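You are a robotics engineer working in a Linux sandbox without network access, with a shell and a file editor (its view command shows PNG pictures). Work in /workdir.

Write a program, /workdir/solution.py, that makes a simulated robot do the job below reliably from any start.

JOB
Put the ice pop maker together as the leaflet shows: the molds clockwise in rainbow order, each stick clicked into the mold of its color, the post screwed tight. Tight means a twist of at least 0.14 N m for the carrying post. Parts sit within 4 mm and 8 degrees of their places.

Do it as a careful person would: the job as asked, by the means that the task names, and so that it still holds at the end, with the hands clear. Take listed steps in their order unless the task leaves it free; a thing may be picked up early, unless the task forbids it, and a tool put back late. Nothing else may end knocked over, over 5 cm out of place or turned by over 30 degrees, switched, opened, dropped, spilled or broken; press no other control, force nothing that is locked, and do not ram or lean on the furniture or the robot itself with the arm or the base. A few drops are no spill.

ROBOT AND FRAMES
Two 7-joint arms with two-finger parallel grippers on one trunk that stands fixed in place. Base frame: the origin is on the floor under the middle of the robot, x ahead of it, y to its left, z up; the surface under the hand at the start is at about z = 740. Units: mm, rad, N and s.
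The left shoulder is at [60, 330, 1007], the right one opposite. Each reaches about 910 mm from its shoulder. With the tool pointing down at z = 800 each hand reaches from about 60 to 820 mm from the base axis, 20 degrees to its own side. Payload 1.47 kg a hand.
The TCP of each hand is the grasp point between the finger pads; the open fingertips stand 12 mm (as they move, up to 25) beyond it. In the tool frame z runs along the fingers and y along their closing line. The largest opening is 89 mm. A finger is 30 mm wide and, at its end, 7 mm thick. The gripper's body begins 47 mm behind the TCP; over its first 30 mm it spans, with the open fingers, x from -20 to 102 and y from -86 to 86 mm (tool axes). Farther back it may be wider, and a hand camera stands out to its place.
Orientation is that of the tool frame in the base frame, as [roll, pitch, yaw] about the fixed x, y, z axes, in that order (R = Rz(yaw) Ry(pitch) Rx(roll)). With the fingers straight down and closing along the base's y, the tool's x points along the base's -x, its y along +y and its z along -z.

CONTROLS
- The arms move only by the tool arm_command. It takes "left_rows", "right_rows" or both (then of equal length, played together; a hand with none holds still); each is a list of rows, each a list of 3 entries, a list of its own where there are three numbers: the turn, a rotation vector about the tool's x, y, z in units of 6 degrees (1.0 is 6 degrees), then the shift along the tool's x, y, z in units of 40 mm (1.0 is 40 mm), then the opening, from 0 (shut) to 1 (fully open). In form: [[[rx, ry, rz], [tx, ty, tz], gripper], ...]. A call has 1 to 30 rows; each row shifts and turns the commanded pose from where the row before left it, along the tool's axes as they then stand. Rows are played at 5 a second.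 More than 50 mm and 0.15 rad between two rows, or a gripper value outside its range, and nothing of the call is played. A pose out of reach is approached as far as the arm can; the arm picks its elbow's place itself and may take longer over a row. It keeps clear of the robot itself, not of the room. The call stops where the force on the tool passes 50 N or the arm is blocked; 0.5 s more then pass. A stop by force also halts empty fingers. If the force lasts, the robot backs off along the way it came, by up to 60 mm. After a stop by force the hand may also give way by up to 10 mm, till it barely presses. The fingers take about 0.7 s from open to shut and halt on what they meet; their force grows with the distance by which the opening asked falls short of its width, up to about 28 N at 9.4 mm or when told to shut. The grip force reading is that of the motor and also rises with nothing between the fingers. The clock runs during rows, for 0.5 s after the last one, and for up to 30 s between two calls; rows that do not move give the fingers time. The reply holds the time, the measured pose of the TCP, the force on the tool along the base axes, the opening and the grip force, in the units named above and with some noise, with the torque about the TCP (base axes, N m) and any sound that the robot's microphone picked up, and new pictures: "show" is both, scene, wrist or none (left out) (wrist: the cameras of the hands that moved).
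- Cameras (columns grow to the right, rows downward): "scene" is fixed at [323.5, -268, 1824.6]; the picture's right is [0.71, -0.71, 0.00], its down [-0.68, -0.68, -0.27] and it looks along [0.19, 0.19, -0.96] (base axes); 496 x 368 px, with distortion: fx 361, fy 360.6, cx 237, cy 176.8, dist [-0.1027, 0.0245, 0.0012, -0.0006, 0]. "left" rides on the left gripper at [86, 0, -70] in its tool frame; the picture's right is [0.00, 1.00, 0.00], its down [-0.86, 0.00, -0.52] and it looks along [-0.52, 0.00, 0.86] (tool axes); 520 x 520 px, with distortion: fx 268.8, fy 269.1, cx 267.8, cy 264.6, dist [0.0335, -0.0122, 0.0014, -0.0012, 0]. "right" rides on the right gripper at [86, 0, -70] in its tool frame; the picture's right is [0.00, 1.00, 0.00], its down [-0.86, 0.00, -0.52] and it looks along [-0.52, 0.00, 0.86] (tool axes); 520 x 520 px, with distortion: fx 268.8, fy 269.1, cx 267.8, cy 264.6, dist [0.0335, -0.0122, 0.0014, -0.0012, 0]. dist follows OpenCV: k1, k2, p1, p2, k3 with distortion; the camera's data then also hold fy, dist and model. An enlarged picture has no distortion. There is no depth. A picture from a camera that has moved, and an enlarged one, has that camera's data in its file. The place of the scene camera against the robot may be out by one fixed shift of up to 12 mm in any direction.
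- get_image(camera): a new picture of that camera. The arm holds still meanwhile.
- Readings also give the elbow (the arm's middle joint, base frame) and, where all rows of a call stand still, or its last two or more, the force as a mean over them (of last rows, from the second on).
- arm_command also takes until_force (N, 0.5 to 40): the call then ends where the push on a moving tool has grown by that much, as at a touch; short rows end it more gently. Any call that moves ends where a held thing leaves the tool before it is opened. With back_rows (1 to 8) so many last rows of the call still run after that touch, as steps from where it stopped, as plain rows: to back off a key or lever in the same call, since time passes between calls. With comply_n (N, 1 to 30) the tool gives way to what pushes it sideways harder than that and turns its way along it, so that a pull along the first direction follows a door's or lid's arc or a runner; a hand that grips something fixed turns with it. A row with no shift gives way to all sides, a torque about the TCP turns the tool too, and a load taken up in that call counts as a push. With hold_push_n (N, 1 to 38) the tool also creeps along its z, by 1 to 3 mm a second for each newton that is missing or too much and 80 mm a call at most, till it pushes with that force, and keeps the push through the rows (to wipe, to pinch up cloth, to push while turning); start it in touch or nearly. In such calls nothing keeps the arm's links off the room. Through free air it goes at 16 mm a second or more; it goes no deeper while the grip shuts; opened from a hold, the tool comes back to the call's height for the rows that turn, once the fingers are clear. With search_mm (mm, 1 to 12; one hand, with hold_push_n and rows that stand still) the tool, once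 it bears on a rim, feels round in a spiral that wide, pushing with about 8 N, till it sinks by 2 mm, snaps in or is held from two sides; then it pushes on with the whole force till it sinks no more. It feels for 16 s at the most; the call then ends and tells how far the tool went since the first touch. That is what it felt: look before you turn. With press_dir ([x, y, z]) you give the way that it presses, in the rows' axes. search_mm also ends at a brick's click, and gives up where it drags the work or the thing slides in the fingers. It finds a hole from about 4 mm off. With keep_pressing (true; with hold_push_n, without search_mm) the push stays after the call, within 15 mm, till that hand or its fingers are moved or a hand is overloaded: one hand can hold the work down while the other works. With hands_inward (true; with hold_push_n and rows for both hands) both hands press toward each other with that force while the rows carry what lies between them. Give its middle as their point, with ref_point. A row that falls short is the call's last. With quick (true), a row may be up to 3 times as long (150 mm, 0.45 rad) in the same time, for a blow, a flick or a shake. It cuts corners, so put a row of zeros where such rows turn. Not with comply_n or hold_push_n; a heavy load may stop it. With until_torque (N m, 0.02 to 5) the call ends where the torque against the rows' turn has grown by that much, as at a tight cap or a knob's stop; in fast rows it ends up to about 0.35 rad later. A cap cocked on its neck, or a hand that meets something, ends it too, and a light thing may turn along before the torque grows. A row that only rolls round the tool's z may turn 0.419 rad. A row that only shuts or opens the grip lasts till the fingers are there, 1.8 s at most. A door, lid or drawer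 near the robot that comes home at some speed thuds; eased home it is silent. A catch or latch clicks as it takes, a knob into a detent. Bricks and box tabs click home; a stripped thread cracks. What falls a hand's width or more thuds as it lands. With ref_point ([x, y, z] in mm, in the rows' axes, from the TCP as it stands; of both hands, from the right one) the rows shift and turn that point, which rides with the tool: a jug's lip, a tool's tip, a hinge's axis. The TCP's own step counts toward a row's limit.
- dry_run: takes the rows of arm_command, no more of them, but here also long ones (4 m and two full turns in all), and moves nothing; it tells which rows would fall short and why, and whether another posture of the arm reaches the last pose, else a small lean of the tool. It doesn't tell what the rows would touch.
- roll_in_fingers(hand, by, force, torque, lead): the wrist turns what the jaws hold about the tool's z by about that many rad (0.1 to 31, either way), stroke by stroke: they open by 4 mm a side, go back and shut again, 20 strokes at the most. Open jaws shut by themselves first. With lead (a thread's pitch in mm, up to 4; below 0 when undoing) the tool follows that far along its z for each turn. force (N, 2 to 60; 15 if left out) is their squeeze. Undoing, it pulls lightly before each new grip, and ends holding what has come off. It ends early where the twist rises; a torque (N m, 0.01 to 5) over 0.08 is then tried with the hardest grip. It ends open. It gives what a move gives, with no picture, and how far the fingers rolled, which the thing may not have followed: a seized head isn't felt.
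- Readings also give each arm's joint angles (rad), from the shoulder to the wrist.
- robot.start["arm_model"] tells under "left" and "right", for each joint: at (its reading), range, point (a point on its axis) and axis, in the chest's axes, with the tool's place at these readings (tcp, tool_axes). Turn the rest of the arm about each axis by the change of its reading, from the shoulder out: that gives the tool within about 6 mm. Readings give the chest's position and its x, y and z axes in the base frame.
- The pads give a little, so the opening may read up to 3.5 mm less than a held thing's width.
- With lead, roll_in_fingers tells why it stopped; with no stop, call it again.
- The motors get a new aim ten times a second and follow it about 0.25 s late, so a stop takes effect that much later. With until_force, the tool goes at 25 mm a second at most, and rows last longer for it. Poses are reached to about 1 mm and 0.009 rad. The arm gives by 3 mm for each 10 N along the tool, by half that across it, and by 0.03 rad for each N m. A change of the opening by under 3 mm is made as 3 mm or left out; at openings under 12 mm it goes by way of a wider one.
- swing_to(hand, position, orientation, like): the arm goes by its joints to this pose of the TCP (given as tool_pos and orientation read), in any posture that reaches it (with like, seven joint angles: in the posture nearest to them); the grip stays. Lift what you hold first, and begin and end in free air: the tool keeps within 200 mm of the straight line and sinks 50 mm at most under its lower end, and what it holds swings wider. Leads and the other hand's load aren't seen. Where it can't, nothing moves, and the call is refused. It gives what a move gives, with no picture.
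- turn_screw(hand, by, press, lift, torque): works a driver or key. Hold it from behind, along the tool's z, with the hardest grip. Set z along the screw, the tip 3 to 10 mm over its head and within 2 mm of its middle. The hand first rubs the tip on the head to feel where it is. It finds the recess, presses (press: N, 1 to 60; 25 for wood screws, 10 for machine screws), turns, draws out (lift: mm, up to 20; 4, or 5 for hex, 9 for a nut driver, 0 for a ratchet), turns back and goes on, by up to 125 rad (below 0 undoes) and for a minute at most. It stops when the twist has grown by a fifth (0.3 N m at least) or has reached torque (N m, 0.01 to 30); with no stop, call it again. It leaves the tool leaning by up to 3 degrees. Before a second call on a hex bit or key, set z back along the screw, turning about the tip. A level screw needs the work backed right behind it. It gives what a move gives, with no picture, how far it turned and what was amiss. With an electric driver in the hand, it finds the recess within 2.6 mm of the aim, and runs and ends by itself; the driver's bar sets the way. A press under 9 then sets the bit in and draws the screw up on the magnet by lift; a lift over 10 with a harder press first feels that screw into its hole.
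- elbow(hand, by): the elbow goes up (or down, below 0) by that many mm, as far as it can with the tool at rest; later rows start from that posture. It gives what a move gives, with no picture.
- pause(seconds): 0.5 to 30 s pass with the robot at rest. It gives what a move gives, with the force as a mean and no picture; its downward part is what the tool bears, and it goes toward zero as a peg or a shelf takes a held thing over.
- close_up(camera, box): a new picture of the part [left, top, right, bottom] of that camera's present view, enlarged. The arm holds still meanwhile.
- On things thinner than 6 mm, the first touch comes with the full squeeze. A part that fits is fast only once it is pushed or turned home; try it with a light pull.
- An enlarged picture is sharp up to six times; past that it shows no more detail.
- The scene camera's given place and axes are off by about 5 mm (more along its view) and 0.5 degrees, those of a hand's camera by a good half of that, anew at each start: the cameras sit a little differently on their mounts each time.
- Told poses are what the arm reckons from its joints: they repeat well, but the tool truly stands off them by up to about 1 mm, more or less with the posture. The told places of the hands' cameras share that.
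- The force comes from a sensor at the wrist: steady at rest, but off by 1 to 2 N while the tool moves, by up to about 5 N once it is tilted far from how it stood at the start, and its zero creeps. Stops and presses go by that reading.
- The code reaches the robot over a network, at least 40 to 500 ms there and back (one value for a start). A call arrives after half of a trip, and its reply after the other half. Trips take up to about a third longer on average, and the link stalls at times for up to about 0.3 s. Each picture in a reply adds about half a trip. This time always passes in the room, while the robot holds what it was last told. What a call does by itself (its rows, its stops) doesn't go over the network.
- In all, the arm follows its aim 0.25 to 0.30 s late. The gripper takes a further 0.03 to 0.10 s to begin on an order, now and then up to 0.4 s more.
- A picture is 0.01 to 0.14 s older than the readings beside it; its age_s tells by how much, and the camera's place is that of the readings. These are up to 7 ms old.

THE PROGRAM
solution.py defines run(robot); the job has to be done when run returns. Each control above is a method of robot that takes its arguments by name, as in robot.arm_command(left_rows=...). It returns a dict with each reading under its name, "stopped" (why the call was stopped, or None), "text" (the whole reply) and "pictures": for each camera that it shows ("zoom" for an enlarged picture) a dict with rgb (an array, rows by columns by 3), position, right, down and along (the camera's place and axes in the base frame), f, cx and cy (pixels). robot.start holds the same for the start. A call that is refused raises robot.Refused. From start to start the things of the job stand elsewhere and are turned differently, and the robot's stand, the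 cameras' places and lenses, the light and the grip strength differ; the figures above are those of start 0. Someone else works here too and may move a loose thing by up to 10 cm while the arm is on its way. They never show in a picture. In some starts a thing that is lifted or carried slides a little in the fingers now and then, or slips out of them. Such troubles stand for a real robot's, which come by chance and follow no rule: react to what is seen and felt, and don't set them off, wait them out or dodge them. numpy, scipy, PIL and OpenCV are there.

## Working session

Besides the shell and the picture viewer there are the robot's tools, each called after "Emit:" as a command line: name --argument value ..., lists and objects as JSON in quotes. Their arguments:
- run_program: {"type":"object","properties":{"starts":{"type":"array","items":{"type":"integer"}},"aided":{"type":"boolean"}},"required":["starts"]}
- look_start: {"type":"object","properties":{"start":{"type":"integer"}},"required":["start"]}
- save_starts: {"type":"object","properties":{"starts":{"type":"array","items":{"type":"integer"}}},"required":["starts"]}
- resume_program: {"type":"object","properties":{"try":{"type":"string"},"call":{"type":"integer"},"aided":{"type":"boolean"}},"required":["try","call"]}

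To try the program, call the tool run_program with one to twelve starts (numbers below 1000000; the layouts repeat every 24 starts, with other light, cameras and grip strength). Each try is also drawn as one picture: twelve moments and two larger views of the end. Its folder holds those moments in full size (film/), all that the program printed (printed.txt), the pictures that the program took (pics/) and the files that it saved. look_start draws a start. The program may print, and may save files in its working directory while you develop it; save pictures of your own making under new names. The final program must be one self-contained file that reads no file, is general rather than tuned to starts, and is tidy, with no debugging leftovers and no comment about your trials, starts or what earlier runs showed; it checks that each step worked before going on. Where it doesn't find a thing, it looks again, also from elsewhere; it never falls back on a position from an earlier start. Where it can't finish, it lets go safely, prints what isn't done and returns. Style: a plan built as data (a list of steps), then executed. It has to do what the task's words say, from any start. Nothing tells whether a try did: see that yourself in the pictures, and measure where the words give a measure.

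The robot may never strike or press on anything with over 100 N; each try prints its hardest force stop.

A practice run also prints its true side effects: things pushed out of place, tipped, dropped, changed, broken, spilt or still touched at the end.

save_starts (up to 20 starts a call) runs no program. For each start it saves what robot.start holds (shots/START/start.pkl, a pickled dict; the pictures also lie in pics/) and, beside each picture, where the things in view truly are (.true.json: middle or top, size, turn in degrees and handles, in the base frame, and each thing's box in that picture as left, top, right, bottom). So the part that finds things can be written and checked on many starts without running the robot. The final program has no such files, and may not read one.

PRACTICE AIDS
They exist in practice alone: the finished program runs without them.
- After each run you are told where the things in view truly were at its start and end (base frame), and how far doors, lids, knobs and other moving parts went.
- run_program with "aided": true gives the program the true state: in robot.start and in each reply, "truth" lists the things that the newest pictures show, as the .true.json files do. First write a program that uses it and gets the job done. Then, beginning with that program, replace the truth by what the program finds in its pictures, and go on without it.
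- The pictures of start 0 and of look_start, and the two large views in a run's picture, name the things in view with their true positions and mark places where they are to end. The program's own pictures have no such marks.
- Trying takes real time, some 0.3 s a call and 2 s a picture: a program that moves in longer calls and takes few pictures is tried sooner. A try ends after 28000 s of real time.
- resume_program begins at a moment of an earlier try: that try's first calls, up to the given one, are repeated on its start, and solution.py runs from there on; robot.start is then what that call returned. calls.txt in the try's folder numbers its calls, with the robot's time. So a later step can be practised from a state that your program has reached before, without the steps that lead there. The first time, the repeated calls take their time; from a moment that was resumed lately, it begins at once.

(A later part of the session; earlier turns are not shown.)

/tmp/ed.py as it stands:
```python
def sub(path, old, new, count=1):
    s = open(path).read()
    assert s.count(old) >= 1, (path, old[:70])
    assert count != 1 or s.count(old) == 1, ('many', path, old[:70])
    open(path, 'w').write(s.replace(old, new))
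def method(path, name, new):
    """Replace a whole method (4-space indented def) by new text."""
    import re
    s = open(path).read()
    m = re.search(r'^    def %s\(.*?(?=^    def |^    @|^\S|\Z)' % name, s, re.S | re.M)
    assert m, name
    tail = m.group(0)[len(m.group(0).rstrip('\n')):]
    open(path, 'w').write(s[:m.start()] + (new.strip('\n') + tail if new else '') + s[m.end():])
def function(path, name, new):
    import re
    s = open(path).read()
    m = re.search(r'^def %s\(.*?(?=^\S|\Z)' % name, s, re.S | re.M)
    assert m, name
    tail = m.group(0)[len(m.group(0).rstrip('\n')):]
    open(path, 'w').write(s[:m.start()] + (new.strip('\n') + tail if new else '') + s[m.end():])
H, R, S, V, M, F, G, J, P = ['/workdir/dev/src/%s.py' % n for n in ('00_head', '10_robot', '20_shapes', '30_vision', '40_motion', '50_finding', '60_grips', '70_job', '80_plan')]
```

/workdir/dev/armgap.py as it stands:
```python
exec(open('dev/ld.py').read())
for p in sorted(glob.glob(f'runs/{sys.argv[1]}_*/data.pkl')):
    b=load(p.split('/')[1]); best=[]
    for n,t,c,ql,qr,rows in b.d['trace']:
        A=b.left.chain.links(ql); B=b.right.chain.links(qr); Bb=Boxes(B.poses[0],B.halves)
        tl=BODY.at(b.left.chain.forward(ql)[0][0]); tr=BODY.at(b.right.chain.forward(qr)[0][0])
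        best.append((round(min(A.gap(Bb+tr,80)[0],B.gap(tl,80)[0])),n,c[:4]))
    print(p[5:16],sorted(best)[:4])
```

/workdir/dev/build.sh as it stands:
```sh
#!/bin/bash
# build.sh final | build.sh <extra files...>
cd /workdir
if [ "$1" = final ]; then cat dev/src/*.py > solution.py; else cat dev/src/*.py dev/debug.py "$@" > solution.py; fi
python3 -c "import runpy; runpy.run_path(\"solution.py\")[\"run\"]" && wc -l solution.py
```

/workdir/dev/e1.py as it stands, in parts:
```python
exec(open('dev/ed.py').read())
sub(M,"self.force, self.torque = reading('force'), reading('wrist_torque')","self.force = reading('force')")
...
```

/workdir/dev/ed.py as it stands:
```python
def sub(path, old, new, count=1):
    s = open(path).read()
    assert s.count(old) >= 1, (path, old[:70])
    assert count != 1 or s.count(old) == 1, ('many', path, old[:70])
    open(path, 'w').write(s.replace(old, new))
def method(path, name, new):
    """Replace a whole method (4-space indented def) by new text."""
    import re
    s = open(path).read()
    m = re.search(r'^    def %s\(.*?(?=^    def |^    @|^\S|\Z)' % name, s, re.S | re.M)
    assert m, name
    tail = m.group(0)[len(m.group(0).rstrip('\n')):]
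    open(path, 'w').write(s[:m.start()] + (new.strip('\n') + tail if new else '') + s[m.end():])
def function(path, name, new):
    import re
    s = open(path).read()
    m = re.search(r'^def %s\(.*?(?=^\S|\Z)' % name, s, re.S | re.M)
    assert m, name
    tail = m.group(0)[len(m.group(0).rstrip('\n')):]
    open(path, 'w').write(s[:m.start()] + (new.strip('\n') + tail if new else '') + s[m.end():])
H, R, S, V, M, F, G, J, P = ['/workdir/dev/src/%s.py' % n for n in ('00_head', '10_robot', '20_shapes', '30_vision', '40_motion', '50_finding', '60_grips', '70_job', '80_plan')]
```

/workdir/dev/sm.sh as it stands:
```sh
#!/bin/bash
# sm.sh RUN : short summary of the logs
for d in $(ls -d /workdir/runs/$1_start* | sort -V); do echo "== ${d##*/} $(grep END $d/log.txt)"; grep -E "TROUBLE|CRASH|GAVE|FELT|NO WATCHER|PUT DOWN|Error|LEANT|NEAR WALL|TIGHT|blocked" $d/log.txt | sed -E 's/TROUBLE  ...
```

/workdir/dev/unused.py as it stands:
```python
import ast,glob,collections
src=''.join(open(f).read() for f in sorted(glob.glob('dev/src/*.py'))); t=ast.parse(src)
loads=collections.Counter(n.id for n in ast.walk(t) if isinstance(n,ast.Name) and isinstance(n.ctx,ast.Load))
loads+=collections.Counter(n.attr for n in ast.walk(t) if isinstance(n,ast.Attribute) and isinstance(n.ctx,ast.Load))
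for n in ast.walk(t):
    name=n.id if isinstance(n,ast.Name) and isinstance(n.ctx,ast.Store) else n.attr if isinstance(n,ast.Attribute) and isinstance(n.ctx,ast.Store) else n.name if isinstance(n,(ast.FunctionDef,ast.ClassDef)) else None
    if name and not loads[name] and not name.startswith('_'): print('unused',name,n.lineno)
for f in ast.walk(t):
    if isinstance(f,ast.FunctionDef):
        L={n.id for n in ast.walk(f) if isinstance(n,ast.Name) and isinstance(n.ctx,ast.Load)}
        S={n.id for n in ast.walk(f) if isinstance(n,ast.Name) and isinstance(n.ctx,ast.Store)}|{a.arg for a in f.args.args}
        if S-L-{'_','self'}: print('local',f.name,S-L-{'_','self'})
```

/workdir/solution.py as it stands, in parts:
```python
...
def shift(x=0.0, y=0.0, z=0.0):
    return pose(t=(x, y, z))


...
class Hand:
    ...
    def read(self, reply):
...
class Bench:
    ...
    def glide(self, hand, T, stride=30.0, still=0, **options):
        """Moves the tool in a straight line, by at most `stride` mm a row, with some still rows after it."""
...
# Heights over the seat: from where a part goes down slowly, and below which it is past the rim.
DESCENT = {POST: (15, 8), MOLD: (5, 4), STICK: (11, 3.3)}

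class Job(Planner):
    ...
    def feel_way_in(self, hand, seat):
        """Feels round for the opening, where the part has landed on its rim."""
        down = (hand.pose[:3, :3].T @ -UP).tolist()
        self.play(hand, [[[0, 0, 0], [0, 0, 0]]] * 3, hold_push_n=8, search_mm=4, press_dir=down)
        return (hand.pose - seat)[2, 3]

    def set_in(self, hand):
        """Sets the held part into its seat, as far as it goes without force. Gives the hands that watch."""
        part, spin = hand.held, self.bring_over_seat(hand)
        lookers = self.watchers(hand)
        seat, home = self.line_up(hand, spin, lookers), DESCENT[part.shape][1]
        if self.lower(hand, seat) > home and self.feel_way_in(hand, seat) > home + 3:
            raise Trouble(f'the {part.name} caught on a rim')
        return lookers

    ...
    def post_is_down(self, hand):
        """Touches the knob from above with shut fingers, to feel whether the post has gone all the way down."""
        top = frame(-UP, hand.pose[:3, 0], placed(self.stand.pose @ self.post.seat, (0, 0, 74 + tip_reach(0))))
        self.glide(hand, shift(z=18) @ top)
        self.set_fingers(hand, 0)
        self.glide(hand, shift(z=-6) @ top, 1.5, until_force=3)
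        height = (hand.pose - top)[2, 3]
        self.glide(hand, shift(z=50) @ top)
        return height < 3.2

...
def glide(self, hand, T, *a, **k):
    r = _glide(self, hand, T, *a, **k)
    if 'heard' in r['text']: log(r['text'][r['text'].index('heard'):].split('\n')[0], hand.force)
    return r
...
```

Emit:
run_program --starts '[48,49,51,52,55,61,64,65]' --aided true

```text
start 48: the program ran to its end; ended at 1077 s after 578 calls; force stops 0; side effects: none; picture: runs/032_start48/film.png
truly, at the start (base frame, mm): ice pop stand middle [557.0, -66.0, 757.0], turned 28.0 degrees; red mold middle [623.0, 294.0, 789.0], turned 47.0 degrees; orange mold middle [711.0, 93.0, 789.0], turned 97.0 degrees; yellow mold middle [553.0, 309.0, 789.0], turned -15.0 degrees; green mold middle [653.0, 122.0, 789.0], turned -142.0 degrees; blue mold middle [585.0, 228.0, 789.0], turned 159.0 degrees; red stick middle [521.0, -337.0, 757.0], turned -141.0 degrees; orange stick middle [755.0, -439.0, 760.0], turned 125.0 degrees; yellow stick middle [555.0, -419.0, 765.0], turned -144.0 degrees; green stick middle [738.0, -337.0, 765.0], turned -25.0 degrees; blue stick middle [653.0, -431.0, 765.0], turned -140.0 degrees; carrying post middle [753.0, 199.0, 759.0], turned 18.0 degrees; mold board middle [638.0, 207.0, 750.0], turned -90.0 degrees; stick board middle [643.0, -328.0, 774.0], turned -93.0 degrees
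truly, at the end (base frame, mm): ice pop stand middle [531.0, -39.0, 757.0], turned 13.0 degrees; red mold middle [575.0, -78.0, 788.0], turned 49.0 degrees; orange mold middle [508.0, -92.0, 788.0], turned 157.0 degrees; yellow mold middle [472.0, -33.0, 788.0], turned -95.0 degrees; green mold middle [517.0, 20.0, 788.0], turned -167.0 degrees; blue mold middle [582.0, -9.0, 788.0], turned 122.0 degrees; red stick middle [575.0, -78.0, 823.0], turned 48.0 degrees; orange stick middle [508.0, -92.0, 823.0], turned -24.0 degrees; yellow stick middle [472.0, -33.0, 823.0], turned -94.0 degrees; green stick middle [517.0, 20.0, 823.0], turned -167.0 degrees; blue stick middle [582.0, -9.0, 823.0], turned 122.0 degrees; carrying post middle [531.0, -39.0, 834.0], turned -112.0 degrees

start 49: the program ran to its end; ended at 1037 s after 569 calls; force stops 0; side effects: none; picture: runs/032_start49/film.png
truly, at the start (base frame, mm): ice pop stand middle [575.0, -75.0, 757.0], turned 70.0 degrees; red mold middle [575.0, 388.0, 752.0], turned -1.0 degrees; orange mold middle [553.0, 270.0, 789.0], turned 5.0 degrees; yellow mold middle [614.0, 311.0, 789.0], turned -121.0 degrees; green mold middle [699.0, 141.0, 789.0], turned -2.0 degrees; blue mold middle [480.0, 210.0, 752.0], turned -124.0 degrees; red stick middle [496.0, -399.0, 757.0], turned -45.0 degrees; orange stick middle [654.0, -436.0, 765.0], turned -151.0 degrees; yellow stick middle [514.0, -328.0, 757.0], turned 102.0 degrees; green stick middle [635.0, -274.0, 765.0], turned -8.0 degrees; blue stick middle [523.0, -245.0, 765.0], turned -147.0 degrees; carrying post middle [750.0, 338.0, 754.0], turned -135.0 degrees; stick board middle [641.0, -329.0, 774.0], turned -89.0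 degrees; mold board middle [631.0, 201.0, 750.0], turned -88.0 degrees
truly, at the end (base frame, mm): ice pop stand middle [511.0, -30.0, 757.0], turned 70.0 degrees; red mold middle [568.0, -14.0, 788.0], turned -75.0 degrees; orange mold middle [544.0, -78.0, 788.0], turned -146.0 degrees; yellow mold middle [474.0, -76.0, 788.0], turned -38.0 degrees; green mold middle [455.0, -10.0, 788.0], turned -109.0 degrees; blue mold middle [513.0, 28.0, 788.0], turned 178.0 degrees; red stick middle [568.0, -14.0, 823.0], turned 106.0 degrees; orange stick middle [544.0, -78.0, 823.0], turned 36.0 degrees; yellow stick middle [474.0, -76.0, 823.0], turned -39.0 degrees; green stick middle [455.0, -10.0, 823.0], turned -109.0 degrees; blue stick middle [513.0, 28.0, 823.0], turned 178.0 degrees; carrying post middle [511.0, -30.0, 834.0], turned 162.0 degrees; stick board middle [641.0, -329.0, 774.0], turned -89.0 degrees

start 51: the program ran to its end; ended at 1074 s after 555 calls; force stops 0; side effects: none; picture: runs/032_start51/film.png
truly, at the start (base frame, mm): ice pop stand middle [506.0, 5.0, 757.0], turned 87.0 degrees; red mold middle [442.0, 187.0, 752.0], turned -81.0 degrees; orange mold middle [676.0, 141.0, 789.0], turned 114.0 degrees; yellow mold middle [503.0, 333.0, 789.0], turned 168.0 degrees; green mold middle [622.0, 192.0, 789.0], turned -77.0 degrees; blue mold middle [674.0, 316.0, 789.0], turned 25.0 degrees; red stick middle [483.0, -332.0, 766.0], turned -152.0 degrees; orange stick middle [572.0, -343.0, 765.0], turned 174.0 degrees; yellow stick middle [479.0, -211.0, 757.0], turned -57.0 degrees; green stick middle [620.0, -204.0, 801.0], turned -99.0 degrees; blue stick middle [691.0, -313.0, 763.0], turned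 159.0 degrees; carrying post middle [549.0, 175.0, 760.0], turned 178.0 degrees; mold board middle [588.0, 257.0, 750.0], turned -90.0 degrees; stick board middle [587.0, -260.0, 774.0], turned -99.0 degrees
truly, at the end (base frame, mm): ice pop stand middle [490.0, -25.0, 757.0], turned 88.0 degrees; red mold middle [538.0, 9.0, 788.0], turned 124.0 degrees; orange mold middle [536.0, -61.0, 788.0], turned 52.0 degrees; yellow mold middle [470.0, -81.0, 788.0], turned 160.0 degrees; green mold middle [431.0, -22.0, 788.0], turned -91.0 degrees; blue mold middle [474.0, 33.0, 788.0], turned -164.0 degrees; red stick middle [538.0, 9.0, 823.0], turned 124.0 degrees; orange stick middle [536.0, -61.0, 823.0], turned 52.0 degrees; yellow stick middle [470.0, -81.0, 823.0], turned -20.0 degrees; green stick middle [431.0, -22.0, 823.0], turned 90.0 degrees; blue stick middle [474.0, 33.0, 823.0], turned -164.0 degrees; carrying post middle [490.0, -25.0, 834.0], turned -111.0 degrees; stick board middle [587.0, -260.0, 774.0], turned -99.0 degrees; mold board middle [588.0, 257.0, 750.0], turned -90.0 degrees

start 52: the program ran to its end; ended at 1091 s after 581 calls; force stops 0; side effects: none; picture: runs/032_start52/film.png
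truly, at the start (base frame, mm): ice pop stand middle [648.0, -117.0, 757.0], turned -9.0 degrees; red mold middle [631.0, 131.0, 789.0], turned -100.0 degrees; orange mold middle [639.0, 223.0, 789.0], turned 169.0 degrees; yellow mold middle [556.0, 219.0, 789.0], turned -99.0 degrees; green mold middle [542.0, 56.0, 789.0], turned 128.0 degrees; blue mold middle [569.0, 124.0, 789.0], turned -69.0 degrees; red stick middle [517.0, -445.0, 760.0], turned -51.0 degrees; orange stick middle [728.0, -326.0, 765.0], turned -23.0 degrees; yellow stick middle [580.0, -370.0, 803.0], turned -86.0 degrees; green stick middle [576.0, -302.0, 803.0], turned -86.0 degrees; blue stick middle [729.0, -426.0, 766.0], turned 18.0 degrees; carrying post middle [706.0, 203.0, 759.0], turned 22.0 degrees; stick board middle [630.0, -367.0, 774.0], turned -86.0 degrees; mold board middle [611.0, 150.0, 750.0], turned -101.0 degrees
truly, at the end (base frame, mm): ice pop stand middle [491.0, -71.0, 757.0], turned 20.0 degrees; red mold middle [539.0, -35.0, 788.0], turned -52.0 degrees; orange mold middle [541.0, -104.0, 788.0], turned 56.0 degrees; yellow mold middle [474.0, -128.0, 788.0], turned 164.0 degrees; green mold middle [432.0, -73.0, 788.0], turned 92.0 degrees; blue mold middle [472.0, -15.0, 788.0], turned 20.0 degrees; red stick middle [539.0, -35.0, 823.0], turned 127.0 degrees; orange stick middle [541.0, -104.0, 823.0], turned 56.0 degrees; yellow stick middle [474.0, -128.0, 823.0], turned 164.0 degrees; green stick middle [432.0, -73.0, 823.0], turned 92.0 degrees; blue stick middle [472.0, -15.0, 823.0], turned -160.0 degrees; carrying post middle [491.0, -71.0, 834.0], turned -82.0 degrees; stick board middle [630.0, -367.0, 774.0], turned -86.0 degrees

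start 55: the program ran to its end; ended at 1312 s after 680 calls; force stops 0; side effects: none; picture: runs/032_start55/film.png
truly, at the start (base frame, mm): ice pop stand middle [509.0, 2.0, 757.0], turned 117.0 degrees; red mold middle [745.0, 320.0, 759.0], turned -99.0 degrees; orange mold middle [433.0, 190.0, 752.0], turned 127.0 degrees; yellow mold middle [421.0, 406.0, 752.0], turned 76.0 degrees; green mold middle [573.0, 451.0, 761.0], turned 92.0 degrees; blue mold middle [677.0, 197.0, 789.0], turned -142.0 degrees; red stick middle [464.0, -214.0, 760.0], turned -127.0 degrees; orange stick middle [586.0, -306.0, 785.0], turned -89.0 degrees; yellow stick middle [451.0, -285.0, 760.0], turned -156.0 degrees; green stick middle [597.0, -170.0, 765.0], turned -176.0 degrees; blue stick middle [715.0, -242.0, 760.0], turned 151.0 degrees; carrying post middle [627.0, 361.0, 759.0], turned -21.0 degrees; stick board middle [588.0, -253.0, 774.0], turned -90.0 degrees; mold board middle [588.0, 257.0, 750.0], turned -90.0 degrees
truly, at the end (base frame, mm): ice pop stand middle [485.0, 17.0, 757.0], turned 85.0 degrees; red mold middle [530.0, -22.0, 788.0], turned -131.0 degrees; orange mold middle [462.0, -38.0, 788.0], turned 157.0 degrees; yellow mold middle [427.0, 22.0, 788.0], turned -95.0 degrees; green mold middle [471.0, 74.0, 788.0], turned 13.0 degrees; blue mold middle [536.0, 48.0, 788.0], turned -59.0 degrees; red stick middle [530.0, -22.0, 823.0], turned 50.0 degrees; orange stick middle [462.0, -38.0, 823.0], turned -24.0 degrees; yellow stick middle [427.0, 22.0, 823.0], turned -96.0 degrees; green stick middle [471.0, 74.0, 823.0], turned -167.0 degrees; blue stick middle [536.0, 48.0, 823.0], turned 121.0 degrees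; carrying post middle [485.0, 17.0, 834.0], turned 105.0 degrees; stick board middle [588.0, -253.0, 774.0], turned -90.0 degrees; mold board middle [588.0, 257.0, 750.0], turned -90.0 degrees

start 61: the program ran to its end; ended at 1353 s after 614 calls; force stops 0; side effects: none; picture: runs/032_start61/film.png
truly, at the start (base frame, mm): ice pop stand middle [635.0, -87.0, 757.0], turned 168.0 degrees; red mold middle [520.0, 188.0, 763.0], turned -130.0 degrees; orange mold middle [646.0, 258.0, 789.0], turned 133.0 degrees; yellow mold middle [795.0, 41.0, 780.0], turned 57.0 degrees; green mold middle [695.0, 68.0, 789.0], turned 84.0 degrees; blue mold middle [731.0, 176.0, 789.0], turned -56.0 degrees; red stick middle [556.0, -433.0, 757.0], turned -150.0 degrees; orange stick middle [571.0, -242.0, 757.0], turned -153.0 degrees; yellow stick middle [569.0, -318.0, 760.0], turned -49.0 degrees; green stick middle [700.0, -312.0, 765.0], turned -20.0 degrees; blue stick middle [643.0, -498.0, 760.0], turned -48.0 degrees; carrying post middle [592.0, 255.0, 756.0], turned -31.0 degrees; stick board middle [688.0, -353.0, 774.0], turned -90.0 degrees
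truly, at the end (base frame, mm): ice pop stand middle [508.0, -41.0, 757.0], turned 167.0 degrees; red mold middle [559.0, -70.0, 788.0], turned 59.0 degrees; orange mold middle [496.0, -98.0, 788.0], turned -14.0 degrees; yellow mold middle [449.0, -46.0, 788.0], turned 95.0 degrees; green mold middle [484.0, 12.0, 788.0], turned 23.0 degrees; blue mold middle [552.0, -2.0, 788.0], turned 131.0 degrees; red stick middle [559.0, -70.0, 823.0], turned 59.0 degrees; orange stick middle [496.0, -98.0, 823.0], turned -14.0 degrees; yellow stick middle [449.0, -46.0, 823.0], turned -85.0 degrees; green stick middle [484.0, 12.0, 823.0], turned -156.0 degrees; blue stick middle [552.0, -2.0, 823.0], turned 132.0 degrees; carrying post middle [508.0, -41.0, 834.0], turned -127.0 degrees

start 64: the program ran to its end; ended at 1146 s after 608 calls; force stops 0; side effects: none; picture: runs/032_start64/film.png
truly, at the start (base frame, mm): ice pop stand middle [519.0, 91.0, 757.0], turned 83.0 degrees; red mold middle [657.0, 415.0, 789.0], turned -16.0 degrees; orange mold middle [588.0, 462.0, 789.0], turned -24.0 degrees; yellow mold middle [501.0, 358.0, 789.0], turned -170.0 degrees; green mold middle [686.0, 264.0, 789.0], turned -102.0 degrees; blue mold middle [647.0, 350.0, 789.0], turned 137.0 degrees; red stick middle [440.0, -105.0, 757.0], turned 166.0 degrees; orange stick middle [688.0, -112.0, 765.0], turned -32.0 degrees; yellow stick middle [461.0, -207.0, 757.0], turned 98.0 degrees; green stick middle [586.0, -242.0, 765.0], turned -153.0 degrees; blue stick middle [582.0, -142.0, 765.0], turned 14.0 degrees; carrying post middle [701.0, 466.0, 754.0], turned -76.0 degrees; stick board middle [588.0, -153.0, 774.0], turned -90.0 degrees
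truly, at the end (base frame, mm): ice pop stand middle [489.0, 76.0, 757.0], turned 96.0 degrees; red mold middle [532.0, 116.0, 788.0], turned -48.0 degrees; orange mold middle [541.0, 48.0, 788.0], turned -120.0 degrees; yellow mold middle [476.0, 20.0, 788.0], turned -12.0 degrees; green mold middle [430.0, 69.0, 788.0], turned 95.0 degrees; blue mold middle [464.0, 130.0, 788.0], turned -156.0 degrees; red stick middle [532.0, 116.0, 823.0], turned 133.0 degrees; orange stick middle [541.0, 48.0, 823.0], turned 61.0 degrees; yellow stick middle [476.0, 20.0, 823.0], turned -13.0 degrees; green stick middle [430.0, 69.0, 823.0], turned -84.0 degrees; blue stick middle [464.0, 130.0, 823.0], turned -157.0 degrees; carrying post middle [489.0, 76.0, 834.0], turned -119.0 degrees; mold board middle [588.0, 357.0, 750.0], turned -90.0 degrees

start 65: the program ran to its end; ended at 1078 s after 521 calls; force stops 0; side effects: none; picture: runs/032_start65/film.png
truly, at the start (base frame, mm): ice pop stand middle [660.0, -114.0, 757.0], turned -82.0 degrees; red mold middle [727.0, 107.0, 789.0], turned -145.0 degrees; orange mold middle [594.0, 113.0, 789.0], turned 49.0 degrees; yellow mold middle [619.0, 196.0, 789.0], turned 9.0 degrees; green mold middle [628.0, 252.0, 789.0], turned -173.0 degrees; blue mold middle [689.0, 311.0, 761.0], turned -76.0 degrees; red stick middle [588.0, -421.0, 803.0], turned -90.0 degrees; orange stick middle [766.0, -398.0, 760.0], turned 11.0 degrees; yellow stick middle [508.0, -323.0, 757.0], turned 87.0 degrees; green stick middle [588.0, -285.0, 803.0], turned -90.0 degrees; blue stick middle [713.0, -483.0, 757.0], turned -32.0 degrees; carrying post middle [748.0, 180.0, 758.0], turned -62.0 degrees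; mold board middle [642.0, 134.0, 750.0], turned -86.0 degrees; stick board middle [638.0, -353.0, 774.0], turned -90.0 degrees
truly, at the end (base frame, mm): ice pop stand middle [490.0, -84.0, 757.0], turned -54.0 degrees; red mold middle [537.0, -49.0, 788.0], turned 126.0 degrees; orange mold middle [537.0, -119.0, 788.0], turned 55.0 degrees; yellow mold middle [471.0, -139.0, 788.0], turned 162.0 degrees; green mold middle [430.0, -84.0, 788.0], turned -90.0 degrees; blue mold middle [470.0, -28.0, 788.0], turned 18.0 degrees; red stick middle [537.0, -49.0, 823.0], turned -55.0 degrees; orange stick middle [537.0, -119.0, 823.0], turned 56.0 degrees; yellow stick middle [471.0, -139.0, 823.0], turned -17.0 degrees; green stick middle [430.0, -84.0, 823.0], turned 89.0 degrees; blue stick middle [470.0, -28.0, 823.0], turned -161.0 degrees; carrying post middle [490.0, -84.0, 834.0], turned -176.0 degrees; stick board middle [638.0, -353.0, 774.0], turned -90.0 degrees
```

```bash
cd /workdir; cp -r dev/src dev/bak/src032; dev/sm.sh 032 150; grep -c "heard: snap" runs/032_*/log.txt | tr '\n' ' '; grep -h heard runs/032_*/log.txt | grep -v "snap \[" | head; python3 dev/ev7.py 032; python3 dev/armgap.py 032; grep -h "post down" runs/03[12]*/log.txt | cut -c1-40 | awk '{print $5,$6}' | tr '\n' ';'
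```

```text
== 032_start48 [1077 #578] END 11 cpu 147 MB 299
[ 857 #456] green stick: the green stick slipped out of the right hand
[1056 #562] FELT 3.2 [ 0.3 -0.8  7.8] [-0.1 -0.4  1. ] [-0.3  0.1  2.4] time: 1056.2
== 032_start49 [1037 #569] END 11 cpu 139 MB 303
[ 219 #101] FELT 8.6 [-9.3 -1.2  8.5] [ 4.4  0.6 -0.4] [0.3 0.1 3.1] time: 219.3
[ 850 #437] FELT 1.6 [-0.6  0.   8.8] [ 0.7 -0.   2. ] [0.1 0.  1.3] time: 850.1
== 032_start51 [1074 #555] END 11 cpu 136 MB 292
== 032_start52 [1091 #581] END 11 cpu 153 MB 302
[ 472 #202] NO WATCHER
[ 556 #249] blue mold: the blue mold slipped out of the left hand
[ 783 #389] orange stick: SLIP
== 032_start55 [1312 #680] END 11 cpu 159 MB 301
[ 576 #258] yellow mold: the stand is not where it was
[ 604 #274] yellow mold: the yellow mold has slid in the fingers
[ 613 #277] PUT DOWN yellow mold
== 032_start61 [1353 #614] END 11 cpu 142 MB 307
== 032_start64 [1146 #608] END 11 cpu 156 MB 302
[ 195 #90] post: the stand is not where it was
[ 469 #201] orange mold: the orange mold has slid in the fingers
[ 863 #437] yellow stick: the yellow stick slipped out of the right hand
== 032_start65 [1078 #521] END 11 cpu 132 MB 291
runs/032_start48/log.txt:5 runs/032_start49/log.txt:5 runs/032_start51/log.txt:5 runs/032_start52/log.txt:5 runs/032_start55/log.txt:5 runs/032_start61/log.txt:5 runs/032_start64/log.txt:5 runs/032_start65/log.txt:5 azimuth 0 70 n 8 elev 25 score 0.70 mean [ 0.3 -0.5  0.1] sd [0.5 0.7 1. ] max [1.3 1.4 1.8] lowered 1.6 sd 1.0
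azimuth 70 110 n 27 elev 25 score 0.66 mean [-0.   0.   0.8] sd [0.5 0.5 0.6] max [1.4 0.8 1.9] lowered 2.3 sd 0.7
azimuth 110 150 n 5 elev 25 score 0.70 mean [ 0.2 -0.2  0.2] sd [0.3 0.6 0.6] max [0.7 1.3 1. ] lowered 1.3 sd 0.6
[103.8  25.2   0.6   0.6   0.4   0.3   4.2] ('032_start48', 'blu')
[82.2 25.1  0.6 -1.4  0.8  1.9  3.6] ('032_start49', 'yel')
032_start48 [(46, 113, 'arm_'), (47, 111, 'arm_'), (47, 115, 'arm_'), (48, 105, 'arm_')]
032_start49 [(38, 341, 'arm_'), (38, 345, 'arm_'), (39, 342, 'arm_'), (39, 343, 'arm_')]
032_start51 [(46, 108, 'arm_'), (47, 100, 'arm_'), (47, 110, 'arm_'), (47, 112, 'arm_')]
032_start52 [(45, 104, 'arm_'), (45, 106, 'arm_'), (45, 108, 'arm_'), (46, 102, 'arm_')]
032_start55 [(13, 126, 'arm_'), (22, 123, 'arm_'), (22, 124, 'arm_'), (26, 103, 'arm_')]
032_start61 [(41, 437, 'arm_'), (41, 439, 'arm_'), (41, 443, 'arm_'), (42, 438, 'arm_')]
032_start64 [(35, 128, 'roll'), (35, 134, 'roll'), (35, 140, 'roll'), (35, 142, 'roll')]
032_start65 [(39, 112, 'arm_'), (40, 98, 'arm_'), (40, 99, 'arm_'), (40, 104, 'arm_')]
down True;down True;down True;down True;down True;down True;down True;down True;down True;down True;down True;down True;down True;down True;
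```

```bash
cd /workdir && for f in runs/02[458]*/log.txt runs/03*/log.txt; do grep -m1 lowered $f | awk '{printf "%s ", $4}'; done; echo; sed -n '/#8[5-9]\]/,/post down/p' runs/032_start49/log.txt | cut -c1-140 | tail -8; for r in 031_start57 031_start63 032_start48 032_start52 032_start64; do echo "= $r"; grep -B3 -E "TROUBLE.*(slipped out|left the tool)" runs/$r/log.txt | cut -c1-125 | grep -v located; done; sed -n '118,130p' runs/032_start55/calls.txt | cut -c1-60 | tr '\n' ';'
```

```text
lowered lowered lowered lowered lowered lowered lowered lowered lowered lowered lowered lowered lowered lowered lowered lowered lowered lowered lowered lowered lowered lowered lowered lowered lowered lowered lowered lowered lowered lowered lowered lowered lowered lowered lowered 
[ 196 #97] stand True [33, 34] [-1.3 -2.1  0.1] [-0.  -0.1  0.1] err [-2.1 -0.1  0. ] tilt 0/0
[ 196 #97] grip right [33, 34] gap 31.1 score  0.71 moved [0.2 0.4 0.3] [-0.1  0.2 -0. ] err [-0.4  0.8 -0.9] tilt 0/1
[ 202 #100] stopped arm_command stopped in row 8 (right hand): touch
[ 202 #100] lowered 8.2 [1.4 0.9 0.2]
[ 219 #101] FELT 8.6 [-9.3 -1.2  8.5] [ 4.4  0.6 -0.4] [0.3 0.1 3.1] time: 219.3
[ 336 #118] stopped roll_in_fingers the twist at the wrist rose to the torque asked for
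[ 343 #122] stopped arm_command stopped in row 14 (right hand): touch
[ 344 #123] post down True -0.4 err [-2.2  0.1 -0.5] tilt 0/0
= 031_start57
[ 793 #399] pick orange stick right w14 play7 cost1.6 z-34 lean105 tilt 15
[ 806 #406] stopped arm_command stopped in row 5 (right hand): the held thing left the tool; the commanded pose is now the me
[ 806 #406] TROUBLE click the orange stick into its mold: the orange stick slipped out of the right hand
= 031_start63
[ 984 #449] pick green stick right w20 play7 cost2.6 z36 lean90 tilt 14
[1004 #456] pass right w14 play7 cost0.0 z-21 lean180 [ 505.  -125.4  875.4]
[1006 #457] stopped swing_to stopped (right hand): the held thing left the tool; the commanded pose is now the measured one
[1006 #457] TROUBLE click the green stick into its mold: the right arm was stopped: stopped (right hand): the held thing left
= 032_start48
[ 844 #449] pick green stick right w14 play7 cost6.8 z-34 lean95 tilt 5
[ 857 #456] stopped arm_command stopped in row 4 (right hand): the held thing left the tool; the commanded pose is now the me
[ 857 #456] TROUBLE click the green stick into its mold: the green stick slipped out of the right hand
= 032_start52
[ 542 #242] pick blue mold left w46 play7 cost0.0 z30 lean5 tilt 5
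[ 556 #249] stopped arm_command stopped in row 5 (left hand): the held thing left the tool; the commanded pose is now the mea
[ 556 #249] TROUBLE put the blue mold in its pocket: the blue mold slipped out of the left hand
--
[ 766 #379] grip right [111, 112] gap 14.0 score  0.85 moved [ 0.5 -1.9 -0.4] [ 0.2  0.3 -0. ] err [ 0.2  0.  -0.9] tilt 71/7
[ 778 #387] grip left [113, 114] gap 18.8 score  0.71 moved [0.4 0.6 0. ] [ 0.4 -0.4 -0.2] err [ 0.2 -0.4 -0.5] tilt 71/71
[ 783 #389] stopped swing_to stopped (left hand): the held thing left the tool; the commanded pose is now the measured one
[ 783 #389] TROUBLE click the orange stick into its mold: the left arm was stopped: stopped (left hand): the held thing left 
= 032_start64
[ 850 #430] pick yellow stick right w14 play7 cost0.0 z-23 lean90 tilt 0
[ 863 #437] stopped arm_command stopped in row 5 (right hand): the held thing left the tool; the commanded pose is now the me
[ 863 #437] TROUBLE click the yellow stick into its mold: the yellow stick slipped out of the right hand
118 320.1 s arm_command;119 327.8 s roll_in_fingers;120 332.8 s arm_command;121 348.0 s roll_in_fingers;122 349.1 s arm_command;123 350.2 s arm_command;124 351.8 s arm_command;125 355.2 s arm_command;126 356.4 s arm_command;127 358.5 s swing_to;128 359.8 s arm_command;129 361.3 s arm_command;130 362.7 s arm_command;
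```

```bash
cd /workdir && for f in runs/02[458]*/log.txt runs/03*/log.txt; do grep -m1 lowered $f | sed -E 's/.*lowered ([-0-9.]+).*/\1/' | tr '\n' ' '; done; echo; grep -h -B1 FELT runs/0[123]*/log.txt | grep -A1 -E "lowered ([89]|1[0-9])\." | cut -c1-110; grep -B2 -A3 "NO WATCHER" runs/032_start52/log.txt | cut -c1-150; grep -h -B1 -A1 "slid in the fingers" runs/03[12]*/log.txt | cut -c1-170
```

```text
5.6 5.4 5.9 5.2 6.4 5.9 6.1 5.7 7.1 6.3 7.6 6.3 5.6 5.7 7.0 5.8 6.3 6.7 6.3 6.0 7.3 6.8 6.1 7.7 7.2 6.3 6.1 6.8 8.2 6.6 6.6 6.6 6.2 5.9 6.7 
[ 764 #416] lowered 10.0 [-0.2  0.   1. ]
[ 781 #417] FELT 9.0 [0.4 0.9 7.5] [0.7 2.3 1. ] [0.5 0.2 0.6] time: 781.4
--
[1036 #568] lowered 11.4 [-0.1  0.2  1.3]
[1053 #569] FELT 9.6 [0.  0.4 9.1] [-0.9  0.7  1.8] [ 0.1  0.4 -0.3] time: 1052.8
--
[1171 #648] lowered 9.9 [-0.1  0.   1. ]
[1188 #649] FELT 8.9 [-0.6  0.6  8. ] [-0.6 -0.2  0.9] [0.4 0.  0.8] time: 1188.5
--
[ 202 #100] lowered 8.2 [1.4 0.9 0.2]
[ 219 #101] FELT 8.6 [-9.3 -1.2  8.5] [ 4.4  0.6 -0.4] [0.3 0.1 3.1] time: 219.3
[ 454 #191] located yellow mold err [ 0.1  0.  -0.1] tilt 0/0 ['55:0.79', '56:0.78']
[ 454 #191] pick yellow mold left w46 play7 cost0.0 z30 lean5 tilt 5
[ 472 #202] NO WATCHER
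[ 472 #203] stand True [60] [-0.1  0.1  0. ] [0.  0.  0.2] err [-0.7 -0.3  0. ] tilt 0/0
[ 472 #203] grip left [60] gap 45.6 score  0.75 moved [ 0.7  0.1 -0.5] [ 0.3 -0.4  0.3] err [-0.1 -0.8 -0.8] tilt 1/0
[ 486 #206] stopped arm_command stopped in row 9 (left hand): touch
[ 496 #226] grip right [67, 68] gap 45.2 score  0.74 moved [ 0.3 -0.7  8.8] [-0.7  0.  -0.1] err [-0.4 -1.6 -0.6] tilt 1/1
[ 496 #226] TROUBLE put the yellow mold in its pocket: the yellow mold has slid in the fingers
[ 506 #230] stand True [69] [-0.2  1.1  0. ] [0. 0. 0.] err [ 0.1 -0.1  0. ] tilt 0/0
--
[ 604 #274] grip right [85, 86] gap 45.3 score  0.67 moved [ 1.1 -0.2 11.1] [-2.9 -0.3  1.6] err [ 1.1 -0.3 -1.7] tilt 3/3
[ 604 #274] TROUBLE put the yellow mold in its pocket: the yellow mold has slid in the fingers
[ 613 #277] PUT DOWN yellow mold
--
[ 469 #201] grip left [59, 60] gap 45.3 score  0.60 moved [ 0.7 -3.  10.6] [-4.6  0.3 -0.3] err [-0.1 -0.1 -0.4] tilt 5/5
[ 469 #201] TROUBLE put the orange mold in its pocket: the orange mold has slid in the fingers
[ 480 #206] stand True [61] [ 0.6 -0.9  0. ] [ 0.   0.  -0.1] err [-0.7 -0.6  0. ] tilt 0/0
```

```bash
cd /workdir && python3 - <<'EOF'
exec(open('dev/ed.py').read())
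sub(J,"POST: (15, 8)","POST: (15, 9.3)")
sub(J,"self.feel_way_in(hand, seat) > home + 3","self.feel_way_in(hand, seat) > home + 1")
sub(J,"self.glide(hand, shift(z=50) @ top)","self.glide(hand, shift(z=30) @ top)")
EOF
grep -n -E '"""|#' dev/src/30_vision.py | cut -c1-150; dev/build.sh final; grep -n -i -E "truth|trial|debug|run [0-9]|start [0-9]|open\(|pickle|TODO" solution.py; awk 'length>120' solution.py; python3 dev/unused.py; python3 -m pyflakes solution.py 2>&1 | head -3; cp -r dev/src dev/bak/src033; cp solution.py dev/bak/final033.py
```

```text
3:# ---------------------------------------------------------------- seeing
8:GLOSS = 0.45  # the worth of an edge without the part's colour, which a glossy side loses when seen at a slant
9:SHARP = 0.06  # the change of colour, as a share of the brightness, from which on an edge is clear
17:    """What is known of one hand camera: how it sits on its mount, how well, and what white looks like to it."""
24:    """One picture without distortion, with the robot's own parts that may be in the way."""
46:        """The middle tint of all that is about as brown as wood."""
61:        """Where the rays through the pixels meet the level z."""
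72:        """How much each pixel looks like the named colour or stuff, from 0 to 1."""
105:    """The shape's edges that the view should show: points, outward normals in the picture, and rim signs."""
133:    """Seeks the real edges within `reach` mm of the outline.
135:    Gives the outline's points, the way in which each may be off, by how much, and how clear the edge is."""
166:    """How a small shift and turn in the axes of F moves the points along their ways."""
177:    """Moves the pose till the outline lies on the pictures' edges, within the leeway along the given axes.
179:    With an eye, that camera's place on its mount is adjusted too, within its own leeway."""
204:    """The share of the outline that lies on real edges; a thing that is mostly hidden gets less."""
223:    """The pose over the origin with this turn in which the shape just touches the floor."""
228:    """The resting poses that best cover a blob of the picture, as (overlap, pose)."""
250:    """Patches of the cue's colour that have about the size of a part."""
263:    """The nearest pose in which the shape rests on a level surface, if one is near."""
270:    """How far the shape's lowest point is over the table."""
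275:    """Fits a loose part, and gives the best (support, pose).
277:    A pose counts more if it rests flat, more again right on the table or a board, and less if nothing bears it."""
297:    """The pose itself, and the poses end for end and on the other side."""
303:    """Seeks a mold or stick within a distance of a place. Gives the best (support, pose), or (0, None)."""
323:    """A map of the cue at level z, as a mean over the views, and where any of them sees."""
334:    """A template of a flat convex outline: +1 inside and -1 in a margin round it, each part scaled to one."""
344:    """The places and yaws at which a flat outline matches a map best, as poses on the table."""
356:    """Refines each of the poses and gives the best (support, pose)."""
369:    """Gives the (support, pose) of the rack and of the plain board."""
389:    """The far edge (x) and the right edge (y) of the table's wood; walls stand there."""
405:    """Strips that cover the checked cloth, where red and white lie finely mixed."""
1951 solution.py
unused run 1937
python3.13: No module named pyflakes
```

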